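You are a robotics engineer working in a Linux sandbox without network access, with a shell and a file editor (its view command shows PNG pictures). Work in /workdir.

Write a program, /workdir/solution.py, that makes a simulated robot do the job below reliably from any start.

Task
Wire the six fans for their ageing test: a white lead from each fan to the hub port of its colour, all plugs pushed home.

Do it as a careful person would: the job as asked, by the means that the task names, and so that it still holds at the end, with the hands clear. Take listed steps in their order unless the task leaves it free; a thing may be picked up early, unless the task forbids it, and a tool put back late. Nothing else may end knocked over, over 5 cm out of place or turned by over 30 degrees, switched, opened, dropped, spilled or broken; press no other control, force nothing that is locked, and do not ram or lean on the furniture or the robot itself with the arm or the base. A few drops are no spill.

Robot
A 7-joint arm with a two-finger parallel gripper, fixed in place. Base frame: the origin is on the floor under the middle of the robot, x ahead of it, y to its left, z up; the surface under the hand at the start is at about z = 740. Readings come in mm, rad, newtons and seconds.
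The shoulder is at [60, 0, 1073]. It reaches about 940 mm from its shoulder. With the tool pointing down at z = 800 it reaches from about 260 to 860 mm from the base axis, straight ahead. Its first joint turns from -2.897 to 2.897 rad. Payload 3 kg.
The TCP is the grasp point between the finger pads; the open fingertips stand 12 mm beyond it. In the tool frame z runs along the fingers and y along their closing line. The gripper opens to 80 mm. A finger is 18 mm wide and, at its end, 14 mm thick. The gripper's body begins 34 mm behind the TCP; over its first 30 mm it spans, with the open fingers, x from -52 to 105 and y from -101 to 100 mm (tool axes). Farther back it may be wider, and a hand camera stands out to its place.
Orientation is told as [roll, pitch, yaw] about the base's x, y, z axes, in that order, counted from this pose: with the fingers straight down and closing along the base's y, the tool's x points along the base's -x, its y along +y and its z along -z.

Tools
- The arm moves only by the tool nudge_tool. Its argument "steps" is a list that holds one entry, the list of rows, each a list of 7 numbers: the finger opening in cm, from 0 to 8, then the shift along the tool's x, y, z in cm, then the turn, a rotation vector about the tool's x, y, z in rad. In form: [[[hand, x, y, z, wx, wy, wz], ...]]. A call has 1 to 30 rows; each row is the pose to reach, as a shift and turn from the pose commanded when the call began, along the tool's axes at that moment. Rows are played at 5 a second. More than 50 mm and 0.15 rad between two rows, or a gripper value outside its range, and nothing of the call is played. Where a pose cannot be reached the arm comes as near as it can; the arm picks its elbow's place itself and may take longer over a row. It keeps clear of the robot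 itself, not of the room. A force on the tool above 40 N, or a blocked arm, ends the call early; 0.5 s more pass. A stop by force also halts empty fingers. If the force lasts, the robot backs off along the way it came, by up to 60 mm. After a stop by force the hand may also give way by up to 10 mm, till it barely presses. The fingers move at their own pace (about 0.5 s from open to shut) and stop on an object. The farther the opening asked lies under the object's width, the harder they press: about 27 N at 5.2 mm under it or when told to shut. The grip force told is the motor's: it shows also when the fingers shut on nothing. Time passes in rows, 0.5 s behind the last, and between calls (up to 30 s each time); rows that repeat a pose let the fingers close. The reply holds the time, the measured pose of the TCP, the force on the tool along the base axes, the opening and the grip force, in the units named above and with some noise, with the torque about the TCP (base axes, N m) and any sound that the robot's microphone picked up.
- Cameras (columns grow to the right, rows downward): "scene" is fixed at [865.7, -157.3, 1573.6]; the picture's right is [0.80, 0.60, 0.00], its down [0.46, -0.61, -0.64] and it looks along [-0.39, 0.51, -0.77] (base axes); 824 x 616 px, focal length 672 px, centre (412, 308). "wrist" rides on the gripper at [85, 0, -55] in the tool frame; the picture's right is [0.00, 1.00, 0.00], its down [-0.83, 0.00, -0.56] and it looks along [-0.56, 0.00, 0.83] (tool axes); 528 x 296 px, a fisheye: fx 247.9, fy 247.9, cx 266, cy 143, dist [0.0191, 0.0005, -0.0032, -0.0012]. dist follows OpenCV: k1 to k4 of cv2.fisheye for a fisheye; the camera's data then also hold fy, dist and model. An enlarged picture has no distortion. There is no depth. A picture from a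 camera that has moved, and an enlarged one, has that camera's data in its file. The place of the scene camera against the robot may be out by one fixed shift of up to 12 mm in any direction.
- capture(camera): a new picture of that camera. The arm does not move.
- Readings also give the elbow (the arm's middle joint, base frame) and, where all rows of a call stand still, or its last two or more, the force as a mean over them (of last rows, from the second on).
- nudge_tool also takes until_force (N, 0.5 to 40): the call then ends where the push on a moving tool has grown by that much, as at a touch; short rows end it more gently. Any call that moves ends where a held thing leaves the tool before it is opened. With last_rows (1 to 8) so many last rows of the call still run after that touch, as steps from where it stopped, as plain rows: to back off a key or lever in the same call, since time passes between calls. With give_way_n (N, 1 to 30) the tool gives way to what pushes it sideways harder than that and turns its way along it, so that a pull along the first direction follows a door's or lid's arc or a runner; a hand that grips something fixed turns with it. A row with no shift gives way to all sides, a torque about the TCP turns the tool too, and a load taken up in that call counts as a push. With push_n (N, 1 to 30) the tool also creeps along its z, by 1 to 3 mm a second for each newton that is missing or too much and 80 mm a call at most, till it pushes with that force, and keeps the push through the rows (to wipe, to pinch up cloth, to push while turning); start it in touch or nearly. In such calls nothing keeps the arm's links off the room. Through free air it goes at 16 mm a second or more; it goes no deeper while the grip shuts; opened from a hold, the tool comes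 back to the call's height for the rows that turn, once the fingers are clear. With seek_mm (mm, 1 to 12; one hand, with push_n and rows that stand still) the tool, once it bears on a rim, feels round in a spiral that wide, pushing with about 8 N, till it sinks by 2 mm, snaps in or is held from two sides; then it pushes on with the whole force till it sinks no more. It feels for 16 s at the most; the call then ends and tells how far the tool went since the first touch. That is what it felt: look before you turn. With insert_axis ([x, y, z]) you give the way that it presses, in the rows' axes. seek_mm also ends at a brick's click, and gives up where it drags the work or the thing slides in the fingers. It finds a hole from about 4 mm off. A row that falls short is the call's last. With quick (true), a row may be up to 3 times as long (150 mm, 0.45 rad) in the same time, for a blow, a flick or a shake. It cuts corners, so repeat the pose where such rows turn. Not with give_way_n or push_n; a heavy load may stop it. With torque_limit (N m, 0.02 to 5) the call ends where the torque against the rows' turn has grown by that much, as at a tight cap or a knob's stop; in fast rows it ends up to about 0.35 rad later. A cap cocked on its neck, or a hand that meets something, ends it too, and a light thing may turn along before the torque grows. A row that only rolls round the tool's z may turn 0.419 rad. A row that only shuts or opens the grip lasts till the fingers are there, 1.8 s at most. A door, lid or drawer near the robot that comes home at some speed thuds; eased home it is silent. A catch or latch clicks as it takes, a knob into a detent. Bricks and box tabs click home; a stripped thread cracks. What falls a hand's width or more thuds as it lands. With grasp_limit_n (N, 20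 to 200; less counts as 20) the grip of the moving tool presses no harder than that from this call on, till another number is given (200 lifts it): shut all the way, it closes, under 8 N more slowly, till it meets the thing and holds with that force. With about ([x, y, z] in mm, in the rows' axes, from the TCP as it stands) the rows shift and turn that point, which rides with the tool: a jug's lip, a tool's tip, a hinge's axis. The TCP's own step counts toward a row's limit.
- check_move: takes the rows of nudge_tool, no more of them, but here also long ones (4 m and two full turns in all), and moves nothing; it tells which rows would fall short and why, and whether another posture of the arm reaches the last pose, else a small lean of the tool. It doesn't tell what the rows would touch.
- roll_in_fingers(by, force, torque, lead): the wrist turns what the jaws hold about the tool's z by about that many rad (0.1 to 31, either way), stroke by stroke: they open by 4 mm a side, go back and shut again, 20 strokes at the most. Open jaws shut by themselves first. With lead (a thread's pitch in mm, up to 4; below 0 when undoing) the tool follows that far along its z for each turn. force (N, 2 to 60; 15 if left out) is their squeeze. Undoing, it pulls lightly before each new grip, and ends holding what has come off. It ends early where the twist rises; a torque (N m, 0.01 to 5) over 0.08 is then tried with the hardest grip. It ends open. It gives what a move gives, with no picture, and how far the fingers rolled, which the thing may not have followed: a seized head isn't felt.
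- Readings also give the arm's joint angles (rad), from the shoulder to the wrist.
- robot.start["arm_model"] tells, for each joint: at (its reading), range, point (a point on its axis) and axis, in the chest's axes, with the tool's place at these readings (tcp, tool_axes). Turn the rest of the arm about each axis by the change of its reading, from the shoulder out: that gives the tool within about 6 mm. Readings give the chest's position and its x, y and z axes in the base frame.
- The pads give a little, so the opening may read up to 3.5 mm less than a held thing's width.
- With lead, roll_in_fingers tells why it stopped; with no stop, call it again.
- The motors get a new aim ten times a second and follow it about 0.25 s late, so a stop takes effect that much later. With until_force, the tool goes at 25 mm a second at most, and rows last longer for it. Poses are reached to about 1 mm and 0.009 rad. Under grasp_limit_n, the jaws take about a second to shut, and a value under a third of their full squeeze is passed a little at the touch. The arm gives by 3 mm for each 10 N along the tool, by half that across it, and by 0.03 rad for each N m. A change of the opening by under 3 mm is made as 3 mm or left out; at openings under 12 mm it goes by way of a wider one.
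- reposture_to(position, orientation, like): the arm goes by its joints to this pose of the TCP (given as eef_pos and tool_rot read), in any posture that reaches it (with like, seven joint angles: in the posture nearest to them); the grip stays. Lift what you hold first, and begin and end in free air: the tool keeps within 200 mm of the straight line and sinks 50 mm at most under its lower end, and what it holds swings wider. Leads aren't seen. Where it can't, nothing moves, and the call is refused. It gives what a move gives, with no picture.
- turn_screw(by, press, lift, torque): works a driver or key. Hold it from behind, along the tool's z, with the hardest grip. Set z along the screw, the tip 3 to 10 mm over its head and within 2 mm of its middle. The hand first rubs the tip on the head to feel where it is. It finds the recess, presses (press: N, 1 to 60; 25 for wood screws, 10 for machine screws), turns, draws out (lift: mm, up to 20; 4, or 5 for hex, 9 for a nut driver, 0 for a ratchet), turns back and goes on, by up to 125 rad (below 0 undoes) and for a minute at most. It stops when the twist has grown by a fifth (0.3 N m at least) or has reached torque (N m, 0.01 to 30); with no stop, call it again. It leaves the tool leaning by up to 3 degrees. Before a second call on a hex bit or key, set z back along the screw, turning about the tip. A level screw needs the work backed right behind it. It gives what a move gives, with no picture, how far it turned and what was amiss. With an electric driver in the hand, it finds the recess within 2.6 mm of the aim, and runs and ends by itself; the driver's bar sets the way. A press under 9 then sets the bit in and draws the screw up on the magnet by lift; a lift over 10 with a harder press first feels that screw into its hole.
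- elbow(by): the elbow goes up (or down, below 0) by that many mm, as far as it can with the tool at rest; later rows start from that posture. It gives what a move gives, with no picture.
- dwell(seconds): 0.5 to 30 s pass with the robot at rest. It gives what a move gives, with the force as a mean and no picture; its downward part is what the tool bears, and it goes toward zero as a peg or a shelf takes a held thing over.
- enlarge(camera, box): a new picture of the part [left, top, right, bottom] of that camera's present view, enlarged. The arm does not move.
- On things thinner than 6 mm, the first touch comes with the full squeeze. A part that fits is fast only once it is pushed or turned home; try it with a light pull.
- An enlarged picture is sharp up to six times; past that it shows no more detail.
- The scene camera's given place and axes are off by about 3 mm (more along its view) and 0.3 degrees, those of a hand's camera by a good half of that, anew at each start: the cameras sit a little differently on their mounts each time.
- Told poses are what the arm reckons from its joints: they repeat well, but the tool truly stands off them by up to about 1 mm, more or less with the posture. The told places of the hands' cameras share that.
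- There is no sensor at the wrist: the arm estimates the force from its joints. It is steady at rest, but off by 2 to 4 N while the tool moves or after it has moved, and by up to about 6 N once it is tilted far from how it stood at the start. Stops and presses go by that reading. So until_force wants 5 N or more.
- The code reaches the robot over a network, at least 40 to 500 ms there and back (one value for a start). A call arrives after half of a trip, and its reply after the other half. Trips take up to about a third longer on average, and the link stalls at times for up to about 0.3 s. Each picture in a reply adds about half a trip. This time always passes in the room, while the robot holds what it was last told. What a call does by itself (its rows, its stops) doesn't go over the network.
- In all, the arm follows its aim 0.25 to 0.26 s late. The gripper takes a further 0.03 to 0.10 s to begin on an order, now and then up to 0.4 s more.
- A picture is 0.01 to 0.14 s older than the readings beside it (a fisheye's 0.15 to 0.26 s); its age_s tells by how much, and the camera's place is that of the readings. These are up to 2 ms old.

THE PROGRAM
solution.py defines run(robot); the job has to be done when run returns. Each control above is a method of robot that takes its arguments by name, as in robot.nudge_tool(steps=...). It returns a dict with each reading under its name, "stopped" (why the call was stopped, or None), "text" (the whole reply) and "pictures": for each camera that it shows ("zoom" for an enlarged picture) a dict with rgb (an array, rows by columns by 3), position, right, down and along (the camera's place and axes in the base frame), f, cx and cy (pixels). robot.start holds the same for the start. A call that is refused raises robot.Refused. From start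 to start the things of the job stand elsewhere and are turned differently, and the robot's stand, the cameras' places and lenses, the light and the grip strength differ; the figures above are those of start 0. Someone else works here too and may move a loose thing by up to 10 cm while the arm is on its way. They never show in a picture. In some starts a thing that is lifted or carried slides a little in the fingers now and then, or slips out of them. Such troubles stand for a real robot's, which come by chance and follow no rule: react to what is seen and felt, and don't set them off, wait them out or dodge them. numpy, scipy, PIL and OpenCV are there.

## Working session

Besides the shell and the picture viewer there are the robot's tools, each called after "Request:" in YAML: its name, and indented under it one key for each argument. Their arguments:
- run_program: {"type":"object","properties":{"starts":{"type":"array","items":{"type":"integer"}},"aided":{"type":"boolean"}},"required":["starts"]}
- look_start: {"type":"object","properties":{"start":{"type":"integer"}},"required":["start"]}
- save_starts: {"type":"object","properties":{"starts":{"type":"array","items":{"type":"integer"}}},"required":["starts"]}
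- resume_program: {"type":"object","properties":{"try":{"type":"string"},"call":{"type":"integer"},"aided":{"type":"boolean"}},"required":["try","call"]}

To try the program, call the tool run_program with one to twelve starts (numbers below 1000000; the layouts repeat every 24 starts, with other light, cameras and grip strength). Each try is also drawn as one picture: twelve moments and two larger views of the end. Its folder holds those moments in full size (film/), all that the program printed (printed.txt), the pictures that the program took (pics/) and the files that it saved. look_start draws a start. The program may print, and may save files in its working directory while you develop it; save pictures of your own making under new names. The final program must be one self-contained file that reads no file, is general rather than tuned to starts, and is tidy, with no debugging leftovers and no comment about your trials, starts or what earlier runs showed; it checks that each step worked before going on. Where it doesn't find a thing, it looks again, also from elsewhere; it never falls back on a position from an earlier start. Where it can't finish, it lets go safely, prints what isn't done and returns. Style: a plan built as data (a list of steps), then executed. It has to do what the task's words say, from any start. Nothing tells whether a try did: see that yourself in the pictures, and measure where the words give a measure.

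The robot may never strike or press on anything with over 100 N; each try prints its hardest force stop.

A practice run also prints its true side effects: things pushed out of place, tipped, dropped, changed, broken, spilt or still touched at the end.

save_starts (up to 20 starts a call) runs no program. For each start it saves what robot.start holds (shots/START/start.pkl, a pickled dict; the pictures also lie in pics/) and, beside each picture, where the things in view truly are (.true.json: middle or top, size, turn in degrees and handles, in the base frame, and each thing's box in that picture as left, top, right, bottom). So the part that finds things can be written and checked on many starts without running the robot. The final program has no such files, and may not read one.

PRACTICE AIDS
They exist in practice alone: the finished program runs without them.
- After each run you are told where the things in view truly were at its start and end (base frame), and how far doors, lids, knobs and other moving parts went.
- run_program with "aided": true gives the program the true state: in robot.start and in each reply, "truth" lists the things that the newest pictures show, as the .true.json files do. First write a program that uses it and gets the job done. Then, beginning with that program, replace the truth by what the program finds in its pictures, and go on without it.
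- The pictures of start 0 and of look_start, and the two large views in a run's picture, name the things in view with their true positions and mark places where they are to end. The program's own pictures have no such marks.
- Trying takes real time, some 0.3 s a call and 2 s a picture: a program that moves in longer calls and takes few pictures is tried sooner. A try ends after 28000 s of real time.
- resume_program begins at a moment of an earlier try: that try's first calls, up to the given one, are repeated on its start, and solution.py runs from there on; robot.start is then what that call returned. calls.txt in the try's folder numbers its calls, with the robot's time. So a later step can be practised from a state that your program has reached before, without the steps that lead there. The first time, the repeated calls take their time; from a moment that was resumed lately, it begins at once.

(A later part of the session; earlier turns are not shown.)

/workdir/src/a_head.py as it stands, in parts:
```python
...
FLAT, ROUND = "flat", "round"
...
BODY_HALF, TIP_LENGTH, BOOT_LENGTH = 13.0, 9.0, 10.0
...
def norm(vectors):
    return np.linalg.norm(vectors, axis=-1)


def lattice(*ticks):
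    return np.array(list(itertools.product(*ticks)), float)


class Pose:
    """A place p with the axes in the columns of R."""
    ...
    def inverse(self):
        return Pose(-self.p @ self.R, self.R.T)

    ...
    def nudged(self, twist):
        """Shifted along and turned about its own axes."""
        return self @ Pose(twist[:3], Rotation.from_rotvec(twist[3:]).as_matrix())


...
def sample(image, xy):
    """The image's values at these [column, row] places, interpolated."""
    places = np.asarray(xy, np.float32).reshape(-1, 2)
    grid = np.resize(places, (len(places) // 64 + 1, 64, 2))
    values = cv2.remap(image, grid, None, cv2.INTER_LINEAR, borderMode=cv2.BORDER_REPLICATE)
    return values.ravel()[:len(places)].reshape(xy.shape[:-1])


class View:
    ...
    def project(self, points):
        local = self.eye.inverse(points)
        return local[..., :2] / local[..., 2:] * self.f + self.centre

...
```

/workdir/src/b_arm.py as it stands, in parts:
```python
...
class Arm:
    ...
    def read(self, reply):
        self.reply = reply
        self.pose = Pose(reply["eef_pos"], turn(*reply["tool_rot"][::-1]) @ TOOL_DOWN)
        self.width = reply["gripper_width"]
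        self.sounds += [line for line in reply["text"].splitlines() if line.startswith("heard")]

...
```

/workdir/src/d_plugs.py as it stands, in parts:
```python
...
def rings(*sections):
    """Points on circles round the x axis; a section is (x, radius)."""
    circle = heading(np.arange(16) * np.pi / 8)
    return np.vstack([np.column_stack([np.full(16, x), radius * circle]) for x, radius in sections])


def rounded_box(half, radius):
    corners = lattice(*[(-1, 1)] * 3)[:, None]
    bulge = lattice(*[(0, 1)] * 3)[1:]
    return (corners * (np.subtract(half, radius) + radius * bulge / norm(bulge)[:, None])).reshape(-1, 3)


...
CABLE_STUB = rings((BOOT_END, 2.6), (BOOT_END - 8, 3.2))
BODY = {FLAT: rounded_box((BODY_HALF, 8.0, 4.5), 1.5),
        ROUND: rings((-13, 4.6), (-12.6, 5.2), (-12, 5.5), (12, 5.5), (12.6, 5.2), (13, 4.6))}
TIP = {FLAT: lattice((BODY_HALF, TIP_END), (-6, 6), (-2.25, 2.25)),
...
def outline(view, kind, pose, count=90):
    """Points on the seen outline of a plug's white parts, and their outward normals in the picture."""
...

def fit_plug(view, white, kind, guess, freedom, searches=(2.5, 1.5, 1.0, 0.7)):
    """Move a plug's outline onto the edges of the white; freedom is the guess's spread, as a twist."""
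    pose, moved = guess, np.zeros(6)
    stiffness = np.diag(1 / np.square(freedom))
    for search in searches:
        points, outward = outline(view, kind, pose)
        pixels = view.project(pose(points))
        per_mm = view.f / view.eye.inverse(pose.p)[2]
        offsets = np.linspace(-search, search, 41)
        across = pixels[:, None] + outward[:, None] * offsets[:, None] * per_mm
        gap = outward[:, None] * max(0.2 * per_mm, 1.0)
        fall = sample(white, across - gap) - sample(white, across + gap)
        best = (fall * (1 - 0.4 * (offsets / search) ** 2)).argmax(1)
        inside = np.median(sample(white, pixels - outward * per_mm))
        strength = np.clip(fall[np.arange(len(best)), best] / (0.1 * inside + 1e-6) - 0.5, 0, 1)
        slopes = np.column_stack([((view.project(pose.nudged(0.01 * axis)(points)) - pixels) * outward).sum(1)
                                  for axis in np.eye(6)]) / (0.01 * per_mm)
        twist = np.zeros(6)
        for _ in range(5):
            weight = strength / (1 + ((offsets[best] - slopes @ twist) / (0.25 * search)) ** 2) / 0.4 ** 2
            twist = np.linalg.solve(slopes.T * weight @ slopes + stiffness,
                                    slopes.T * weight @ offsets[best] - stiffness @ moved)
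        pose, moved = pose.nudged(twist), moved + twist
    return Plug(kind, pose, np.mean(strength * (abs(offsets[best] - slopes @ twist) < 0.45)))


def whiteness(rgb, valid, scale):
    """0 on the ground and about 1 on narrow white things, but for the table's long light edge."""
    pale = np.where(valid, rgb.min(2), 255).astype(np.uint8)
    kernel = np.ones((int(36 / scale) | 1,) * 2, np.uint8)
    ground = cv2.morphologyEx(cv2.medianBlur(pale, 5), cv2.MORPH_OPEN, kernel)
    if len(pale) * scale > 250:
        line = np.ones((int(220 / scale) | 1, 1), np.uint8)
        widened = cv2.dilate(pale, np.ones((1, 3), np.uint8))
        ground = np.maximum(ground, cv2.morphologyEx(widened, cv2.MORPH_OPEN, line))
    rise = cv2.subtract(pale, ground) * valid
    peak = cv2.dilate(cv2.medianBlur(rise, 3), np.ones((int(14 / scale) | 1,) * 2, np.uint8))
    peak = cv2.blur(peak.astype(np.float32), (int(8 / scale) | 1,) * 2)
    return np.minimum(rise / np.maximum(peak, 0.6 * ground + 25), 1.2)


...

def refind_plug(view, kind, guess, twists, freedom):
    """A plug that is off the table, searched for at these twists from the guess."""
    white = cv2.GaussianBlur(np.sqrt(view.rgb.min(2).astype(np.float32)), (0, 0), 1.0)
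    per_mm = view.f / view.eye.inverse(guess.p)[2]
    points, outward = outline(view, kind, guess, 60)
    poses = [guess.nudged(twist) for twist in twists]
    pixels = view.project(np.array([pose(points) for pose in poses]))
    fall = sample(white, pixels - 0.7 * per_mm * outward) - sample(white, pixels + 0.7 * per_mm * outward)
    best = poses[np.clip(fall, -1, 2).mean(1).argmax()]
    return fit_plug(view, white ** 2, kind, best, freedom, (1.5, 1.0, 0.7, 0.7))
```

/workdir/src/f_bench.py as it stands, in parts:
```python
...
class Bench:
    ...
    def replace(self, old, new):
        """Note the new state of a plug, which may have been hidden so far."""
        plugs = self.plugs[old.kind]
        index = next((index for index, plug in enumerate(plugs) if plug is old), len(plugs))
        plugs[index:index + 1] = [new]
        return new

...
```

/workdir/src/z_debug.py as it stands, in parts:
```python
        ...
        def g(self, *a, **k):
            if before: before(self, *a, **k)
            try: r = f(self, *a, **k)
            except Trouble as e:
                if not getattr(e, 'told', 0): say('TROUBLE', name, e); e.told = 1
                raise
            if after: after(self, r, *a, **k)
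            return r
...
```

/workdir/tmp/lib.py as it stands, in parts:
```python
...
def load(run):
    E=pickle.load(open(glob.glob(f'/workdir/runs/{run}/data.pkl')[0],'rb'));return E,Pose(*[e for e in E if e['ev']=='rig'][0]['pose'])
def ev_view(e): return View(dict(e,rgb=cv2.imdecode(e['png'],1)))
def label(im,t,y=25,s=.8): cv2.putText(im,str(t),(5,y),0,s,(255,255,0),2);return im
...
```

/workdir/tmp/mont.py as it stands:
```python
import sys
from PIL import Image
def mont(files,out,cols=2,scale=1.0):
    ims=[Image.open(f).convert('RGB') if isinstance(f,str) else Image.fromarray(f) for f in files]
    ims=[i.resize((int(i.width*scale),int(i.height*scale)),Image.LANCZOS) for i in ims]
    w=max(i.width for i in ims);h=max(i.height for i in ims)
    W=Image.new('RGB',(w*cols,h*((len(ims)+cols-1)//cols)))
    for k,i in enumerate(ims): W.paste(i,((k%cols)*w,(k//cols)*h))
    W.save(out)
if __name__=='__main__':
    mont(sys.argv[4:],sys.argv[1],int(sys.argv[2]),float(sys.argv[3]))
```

View /workdir/tmp/a.png

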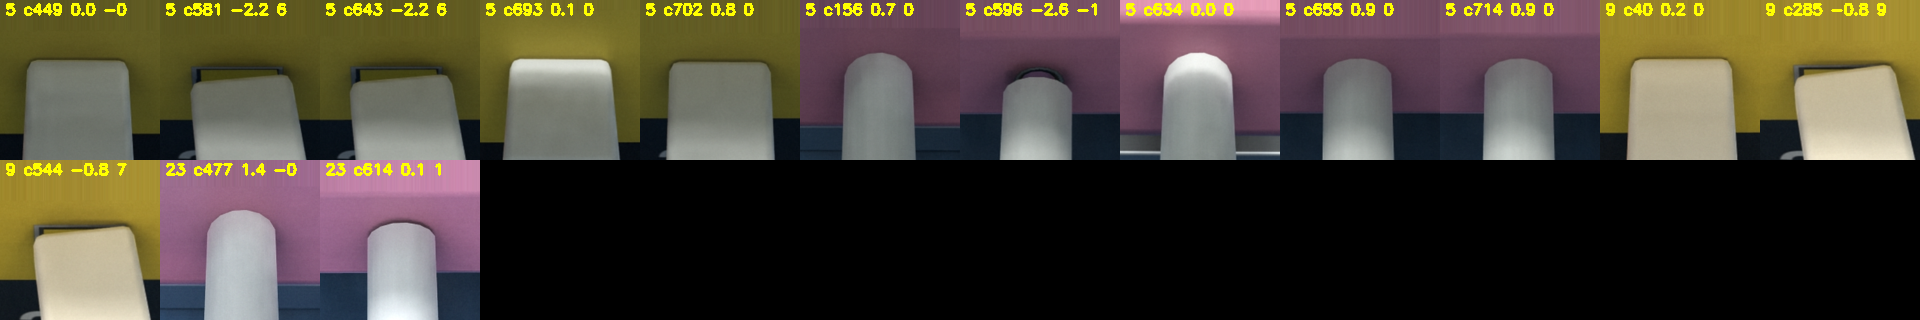

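```bash
cd /workdir && python - <<'E'
import re
s=open('src/d_plugs.py').read()
s=s.replace('''def fit_plug(view, white, kind, guess, freedom, searches=(2.5, 1.5, 1.0, 0.7)):''','''def fit_plug(view, white, kind, guess, freedom, searches=(2.5, 1.5, 1.0, 0.7), edge=outline):''')
s=s.replace('''        points, outward = outline(view, kind, pose)
        pixels = view.project(pose(points))
        per_mm''','''        points, outward = edge(view, kind, pose)
        pixels = view.project(pose(points))
        per_mm''')
s=s.replace('''    return np.minimum(rise / np.maximum(peak, 0.6 * ground + 25), 1.2)''','''    least = np.maximum(0.6 * ground + 25, 0.6 * np.percentile(peak, 95))
    return np.minimum(rise / np.maximum(peak, least), 1.2)''')
i=s.index('\n\ndef refind_plug')
s=s[:i]+'''
def end_outline(view, kind, pose):
    """The outline of a held plug without its flanks, which lie in the shade of the pads."""
    points, outward = outline(view, kind, pose, 120)
    ends = abs(outward[:, 1]) > 0.5
    return points[ends], outward[ends]


def refind_plug(view, kind, guess, twists, freedom, edge=outline):
    """A plug that is off the table, searched for at these twists from the guess."""
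    white = cv2.GaussianBlur(np.sqrt(view.rgb.min(2).astype(np.float32)), (0, 0), 1.0)
    step = 0.6 * view.f / view.eye.inverse(guess.p)[2]

    def contrast(pose):
        points, outward = edge(view, kind, pose)
        pixels = view.project(pose(points))
        return np.clip(sample(white, pixels - step * outward) - sample(white, pixels + step * outward), -1, 3).mean()

    best = max((guess.nudged(twist) for twist in twists), key=contrast)
    return fit_plug(view, white ** 2, kind, best, freedom, (1.5, 1.0, 0.7, 0.7), edge)
'''
open('src/d_plugs.py','w').write(s)
E
cat > tmp/t27.py <<'E'
exec(open('/workdir/tmp/lib.py').read())
from multiprocessing import Pool
def fit(im,h=240): return cv2.resize(im,None,fx=h/im.shape[0],fy=h/im.shape[0],interpolation=cv2.INTER_AREA)
def one(run):
    E,rig=load(run);out=[]
    for e in E:
        if e.get('ctx')=='push_home':
            v=ev_view(e);k=e['socket'][0];g=Pose(*e['tool'])@Pose(*e['held']);t=time.time()
            s=refind_plug(v,k,g,lattice((0,),(0,),range(-8,9),(0,),np.linspace(-.4,.4,11),(0,)),(.1,.5,3,.01,.2,.02),end_outline)
            d=g.inverse@s.pose;pitch=np.degrees(np.arcsin(d.R[2,0]))
            im=v.rgb.copy();pts,_=end_outline(v,k,s.pose)
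            for q in v.project(s.pose(pts)): cv2.circle(im,tuple(int(c) for c in q),3,(255,0,0),-1)
            out.append((run,k,e['call'],d.p[2],pitch,d([22,0,0])[2],s.match,time.time()-t,label(fit(im),'%s c%d %.1f %.0f %.2f'%(run[9:],e['call'],d.p[2],pitch,s.match),16,.55)))
    return out
R=sum(Pool(4).map(one,sys.argv[1:]),[])
for run in sys.argv[1:]:
    for k in (FLAT,ROUND): print(run,k,' '.join('%.1f/%.0f'%(r[3],r[4]) for r in R if r[:2]==(run,k)))
print(R[0][7])
mont([r[8] for r in sorted(R,key=lambda r:-abs(r[5]))[:24]],'tmp/a.png',8,1)
E
nproc; python tmp/t27.py 010_start{0,3,4,5,7,9,23}
```

```text
2
010_start0 flat -0.6/2 -1.0/1 -0.9/3 -1.3/2 0.7/2 -0.3/2
010_start0 round -0.6/5 -0.9/5 0.7/4 -1.2/5 0.2/6 4.5/6 4.0/15 0.1/5 -0.9/5
010_start3 flat -0.5/2 -0.9/2 -0.0/2 -0.2/4
010_start3 round -0.9/6 0.7/5 -1.4/7
010_start4 flat -0.4/2 0.1/2 0.2/1 0.2/2 2.0/-7 2.0/-6 -0.2/1
010_start4 round 0.6/5 0.3/3 0.2/4
010_start5 flat 0.5/3 -0.7/3 -0.2/2 -0.2/1 -0.7/2 -3.6/22 0.4/0
010_start5 round 0.1/5 1.4/5 -1.2/5 0.9/4 0.0/-2
010_start7 flat -0.1/1 -1.2/2 0.1/2 -0.4/2 -0.5/2 0.8/1
010_start7 round -0.8/4 -1.1/6 -1.0/8 0.3/5 -1.2/6 -0.8/5
010_start9 flat -0.3/2 -1.1/2 0.0/1 -0.3/1 1.6/-1 -0.5/1
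010_start9 round 0.8/7 -1.4/3 -0.5/6 0.4/5 4.5/-1 -0.5/5 1.0/5
010_start23 flat 1.0/3 -0.5/1 0.0/1 -0.3/1 -0.8/1 -0.5/1
010_start23 round 0.4/4 -0.7/4 0.1/3 -1.2/4 0.4/3 -0.3/-7 -0.3/-5 -0.1/5
0.39008450508117676
```

View /workdir/tmp/a.png

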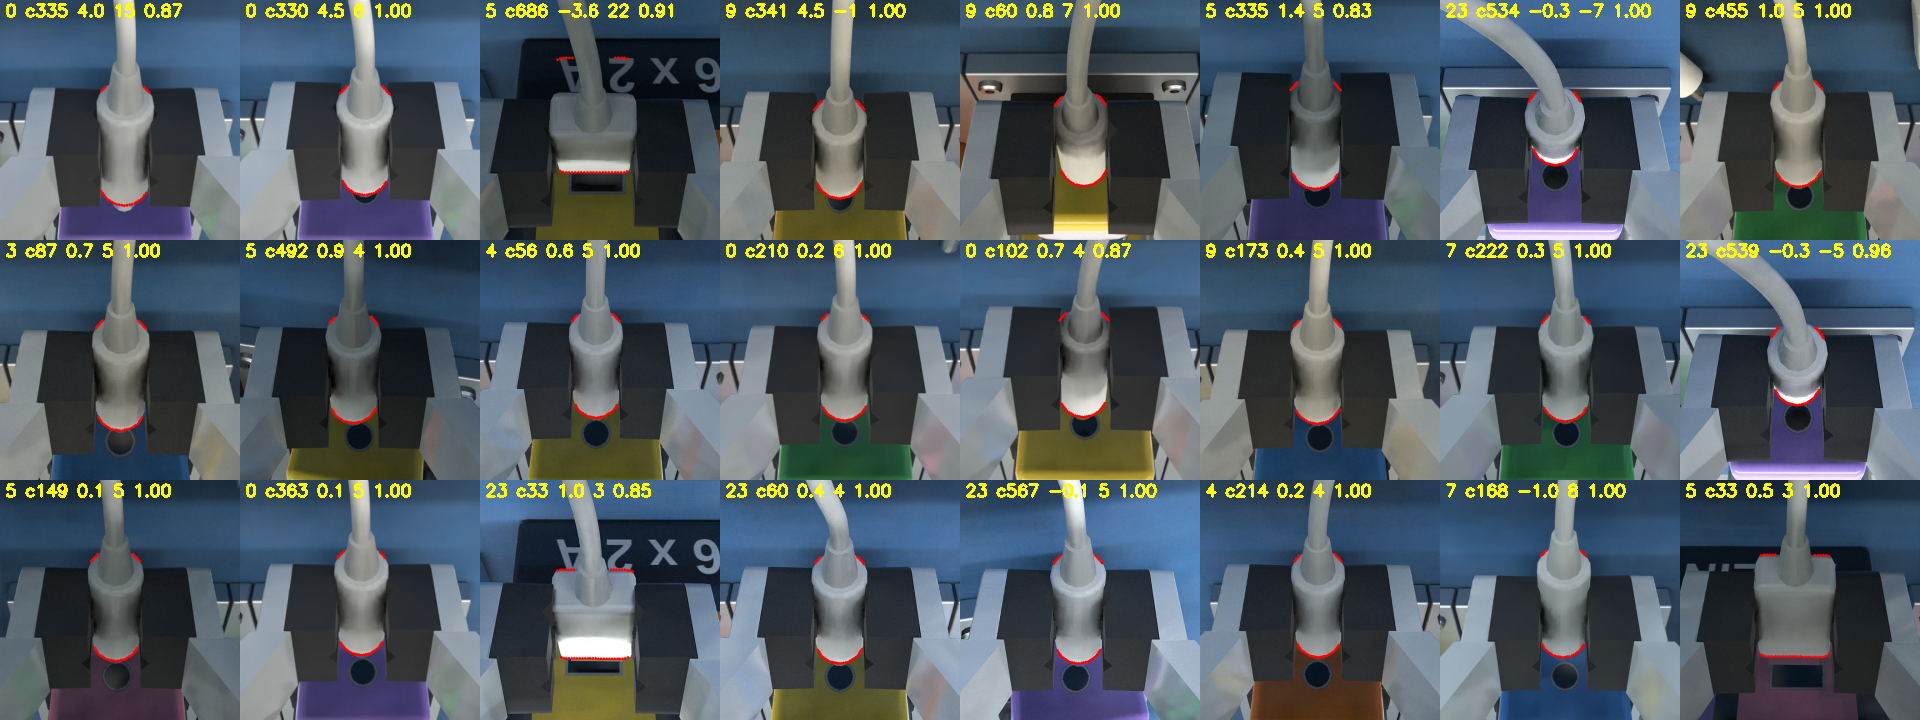

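```bash
cd /workdir && python - <<'E'
s=open('tmp/t27.py').read()
s=s.replace("            im=v.rgb.copy();pts","""            T=min((t for t in e['truth'] if 'plug' in t['name']),key=lambda t:norm(t['centre']-g.p));tr=''
            if norm(T['centre']-g.p)<15: q=g.inverse(T['centre'])+[5,0,0];tr='[x%.1f z%d t%d]'%(q[0],T['centre'][2]-782,T['tilt']-90)
            im=v.rgb.copy();pts""").replace("16,.55)))","16,.55),tr))").replace("'%.1f/%.0f'%(r[3],r[4])","'%.1f/%.0f%s'%(r[3],r[4],r[9])")
open('tmp/t27.py','w').write(s)
E
python tmp/t27.py 010_start{0,4,5,9,23}
```

```text
010_start0 flat -0.6/2 -1.0/1[x9.7 z0 t0] -0.9/3[x8.8 z0 t0] -1.3/2[x9.5 z0 t0] 0.7/2[x9.0 z0 t0] -0.3/2[x9.8 z0 t0]
010_start0 round -0.6/5 -0.9/5 0.7/4[x10.7 z0 t1] -1.2/5[x8.6 z0 t0] 0.2/6[x8.4 z2 t0] 4.5/6[x9.6 z5 t1] 4.0/15[x7.9 z7 t7] 0.1/5[x9.0 z0 t0] -0.9/5[x9.6 z0 t0]
010_start4 flat -0.4/2[x10.0 z0 t0] 0.1/2[x10.5 z0 t0] 0.2/1 0.2/2[x10.9 z0 t0] 2.0/-7[x11.0 z1 t-7] 2.0/-6[x11.0 z1 t-7] -0.2/1[x11.2 z0 t0]
010_start4 round 0.6/5[x10.4 z0 t0] 0.3/3[x9.9 z1 t0] 0.2/4
010_start5 flat 0.5/3[x10.0 z1 t1] -0.7/3[x10.7 z-1 t2] -0.2/2[x10.2 z0 t0] -0.2/1[x11.2 z0 t0] -0.7/2[x10.0 z0 t0] -3.6/22[x9.5 z0 t-3] 0.4/0[x10.3 z0 t-1]
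010_start5 round 0.1/5[x9.1 z1 t0] 1.4/5[x9.0 z2 t2] -1.2/5[x9.8 z-1 t0] 0.9/4[x10.4 z1 t0] 0.0/-2[x9.2 z0 t0]
010_start9 flat -0.3/2[x10.5 z0 t0] -1.1/2[x9.6 z-1 t0] 0.0/1 -0.3/1[x10.7 z0 t0] 1.6/-1[x15.2 z1 t1] -0.5/1[x10.2 z0 t0]
010_start9 round 0.8/7[x11.4 z1 t6] -1.4/3[x8.7 z0 t1] -0.5/6[x9.4 z1 t1] 0.4/5[x10.1 z0 t0] 4.5/-1[x11.4 z4 t-3] -0.5/5 1.0/5[x10.1 z2 t0]
010_start23 flat 1.0/3[x11.2 z1 t3] -0.5/1 0.0/1[x10.4 z0 t0] -0.3/1[x10.1 z-1 t0] -0.8/1[x9.8 z0 t0] -0.5/1[x9.9 z-1 t0]
010_start23 round 0.4/4[x8.8 z1 t0] -0.7/4 0.1/3[x9.2 z0 t-1] -1.2/4[x8.9 z0 t0] 0.4/3[x9.0 z1 t-2] -0.3/-7[x8.7 z-1 t-9] -0.3/-5[x8.7 z-1 t-8] -0.1/5[x9.9 z1 t1]
0.31156277656555176
```

```bash
cd /workdir && python - <<'E'
s=open('src/d_plugs.py').read()
s=s.replace('''BODY = {FLAT: rounded_box((BODY_HALF, 8.0, 4.5), 1.5),
        ROUND: rings((-13, 4.6), (-12.6, 5.2), (-12, 5.5), (12, 5.5), (12.6, 5.2), (13, 4.6))}''','''BODY = {FLAT: rounded_box((BODY_HALF, 8.0, 4.5), 1.0),
        ROUND: rings((-13.2, 5.3), (-12.8, 5.5), (13.2, 5.5), (13.6, 5.3))}''')
open('src/d_plugs.py','w').write(s)
s=open('tmp/t27.py').read()
s=s.replace("g.inverse(T['centre'])+[5,0,0]","g.inverse(T['centre'])-[5,0,0]").replace("'[x%.1f z%d t%d]'","'[%.0f %d %d]'")
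open('tmp/t27.py','w').write(s)
E
python tmp/t27.py 010_start{0,9,23}; python tmp/t22.py; cat tmp/t_survey.py | head -30
```

```text
010_start0 flat -0.6/1 -0.9/0[-0 0 0] -0.9/1[-1 0 0] -1.2/1[-1 0 0] 0.8/1[-1 0 0] -0.3/0[-0 0 0]
010_start0 round -0.5/2 -0.9/2 0.8/1[1 0 1] -1.1/2[-1 0 0] 0.3/2[-2 2 0] 4.6/2[-0 5 1] 4.1/10[-2 7 7] 0.2/1[-1 0 0] -0.9/2[-0 0 0]
010_start9 flat -0.3/0[1 0 0] -1.0/0[-0 -1 0] 0.1/0 -0.3/-0[1 0 0] 1.6/-1[5 1 1] -0.5/0[0 0 0]
010_start9 round 0.8/5[1 1 6] -1.3/2[-1 0 1] -0.4/2[-1 1 1] 0.6/1[0 0 0] 4.5/-4[1 4 -3] -0.4/1 1.1/1[0 2 0]
010_start23 flat -2.4/23[1 1 3] -0.5/-0 0.1/-0[0 0 0] -0.3/-0[0 -1 0] -0.8/0[-0 0 0] -0.5/-0[-0 -1 0]
010_start23 round 0.5/1[-1 1 0] -0.5/1 0.2/-0[-1 0 -1] -1.1/1[-1 0 0] 0.4/-0[-1 1 -2] -0.3/-8[-1 -1 -9] -0.2/-6[-1 -1 -8] -0.1/2[-0 1 1]
0.40159153938293457
010_start5 2 round [-99.1  72.2   5.6] 1.0 survey [-99.   71.    5.5] 1.0 320 320 [611, 611, 614, 605, 608, 590, 605, 577]
010_start5 2 round [-116.7   28.1    5.6] 1.0 survey [-116.6   26.8    5.5] 1.0 320 320 [611, 611, 614, 605, 608, 590, 605, 577]
010_start5 2 flat [-83.3 -18.5   4.5] 0.71 survey [-83.  -20.1   4.4] 0.91 320 320 [611, 611, 614, 605, 608, 590, 605, 576]
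   free True reach True 525.4571575249496 -0.6540431011948415 clear 59.584004078674695 -2.5520253014728245
010_start5 22 flat [-157.1 -212.1    4.5] 0.97 survey [-157.5 -213.7    4.4] 0.98 320 320 [646, 646, 649, 641, 644, 626, 641, 613]
010_start5 22 round [-128.9 -166.5    5.7] 0.9 survey [-128.9 -167.8    5.5] 0.89 316 316 [647, 647, 649, 641, 644, 626, 641, 613]
   free True reach True 579.1890851311413 0.06831694794066046 clear 85.2086675884343 17.342270481282554
010_start0 12 round [-145.8  240.     5.7] 0.98 survey [-139.7  225.5    5.4] 1.0 320 320 [651, 651, 654, 645, 648, 631, 645, 618]
   free True reach True 506.0516106592644 -0.745830316194048 clear 66.31415698636503 16.765330550974568
010_start0 13 round [-146.8  243.1    5.7] 0.98 survey [-146.5  243.4    5.5] 1.0 320 320 [651, 651, 654, 645, 648, 631, 645, 618]
   free True reach True 505.91359890791307 -0.7176870494897645 clear 66.74277584423452 18.668807890019654
010_start9 2 round [ -11.6 -202.8    5.8] 1.0 survey [ -13.2 -203.2    5.6] 0.99 3 3 [599]
   free True reach True 648.1744592250899 0.010380138444621156 clear 0.0 30.51656356410426
exec(open('/workdir/tmp/lib.py').read())
np.set_printoptions(linewidth=200,suppress=True)
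ims=[]
for f in sorted(glob.glob('runs/008_*/data.pkl')):
    d=pickle.load(open(f,'rb'));rig=Pose(*d['pose']);rig=Pose(rig.p,turn(np.round(rig.yaw/(np.pi/4))*np.pi/4));t=time.time()
    top=TopView([View(p) for p in d['survey']][::-1],rig,(-430,-600),(80,600),.5);t1=time.time()
    P=find_plugs(top,lambda p:rig.inverse(p)[0]>-340 and abs(rig.inverse(p)[1])<550);t2=time.time()
    F=sorted([p for p in P if p.kind==FLAT],key=lambda p:-rig.inverse(p.pose.p)[1]);R=sorted([p for p in P if p.kind==ROUND],key=lambda p:-rig.inverse(p.pose.p)[1])
    C=np.full((len(F),len(R)),80.);paths={}
    for i,a in enumerate(F):
        for j,(c,pa) in follow_cable(top,a,R).items(): C[i,j]=min(c,80);paths[i,j]=pa
    I,J=linear_sum_assignment(C);marg=[]
    for i,j in zip(I,J):
        D=C.copy();D[i,j]=1e3;marg.append(D[linear_sum_assignment(D)].sum()-C[I,J].sum())
    err=[]
    for x in d['truth']:
        if 'plug' in x['name']:
            p=min(P,key=lambda p:norm(p.pose.p-x['centre']));err.append([*p.pose.inverse(x['centre']),np.degrees(wrap(p.pose.yaw-np.radians(x['yaw']+90))),p.kind in x['name']])
    err=np.array(err)
    err[:,0]-=4.5;print(f[14:16],len(F),len(R),np.round(sorted(p.match for p in P)[:3],2),'cost',C[I,J].round(),'marg',np.round(marg),'len',[4*len(paths.get(k,[0]))-4 for k in zip(I,J)],'d',[round(norm(F[i].pose.p-R[j].pose.p)) for i,j in zip(I,J)],abs(err).max(0).round(1)[:4],err[:,4].min(),np.round([t1-t,t2-t1,time.time()-t2],1))
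```

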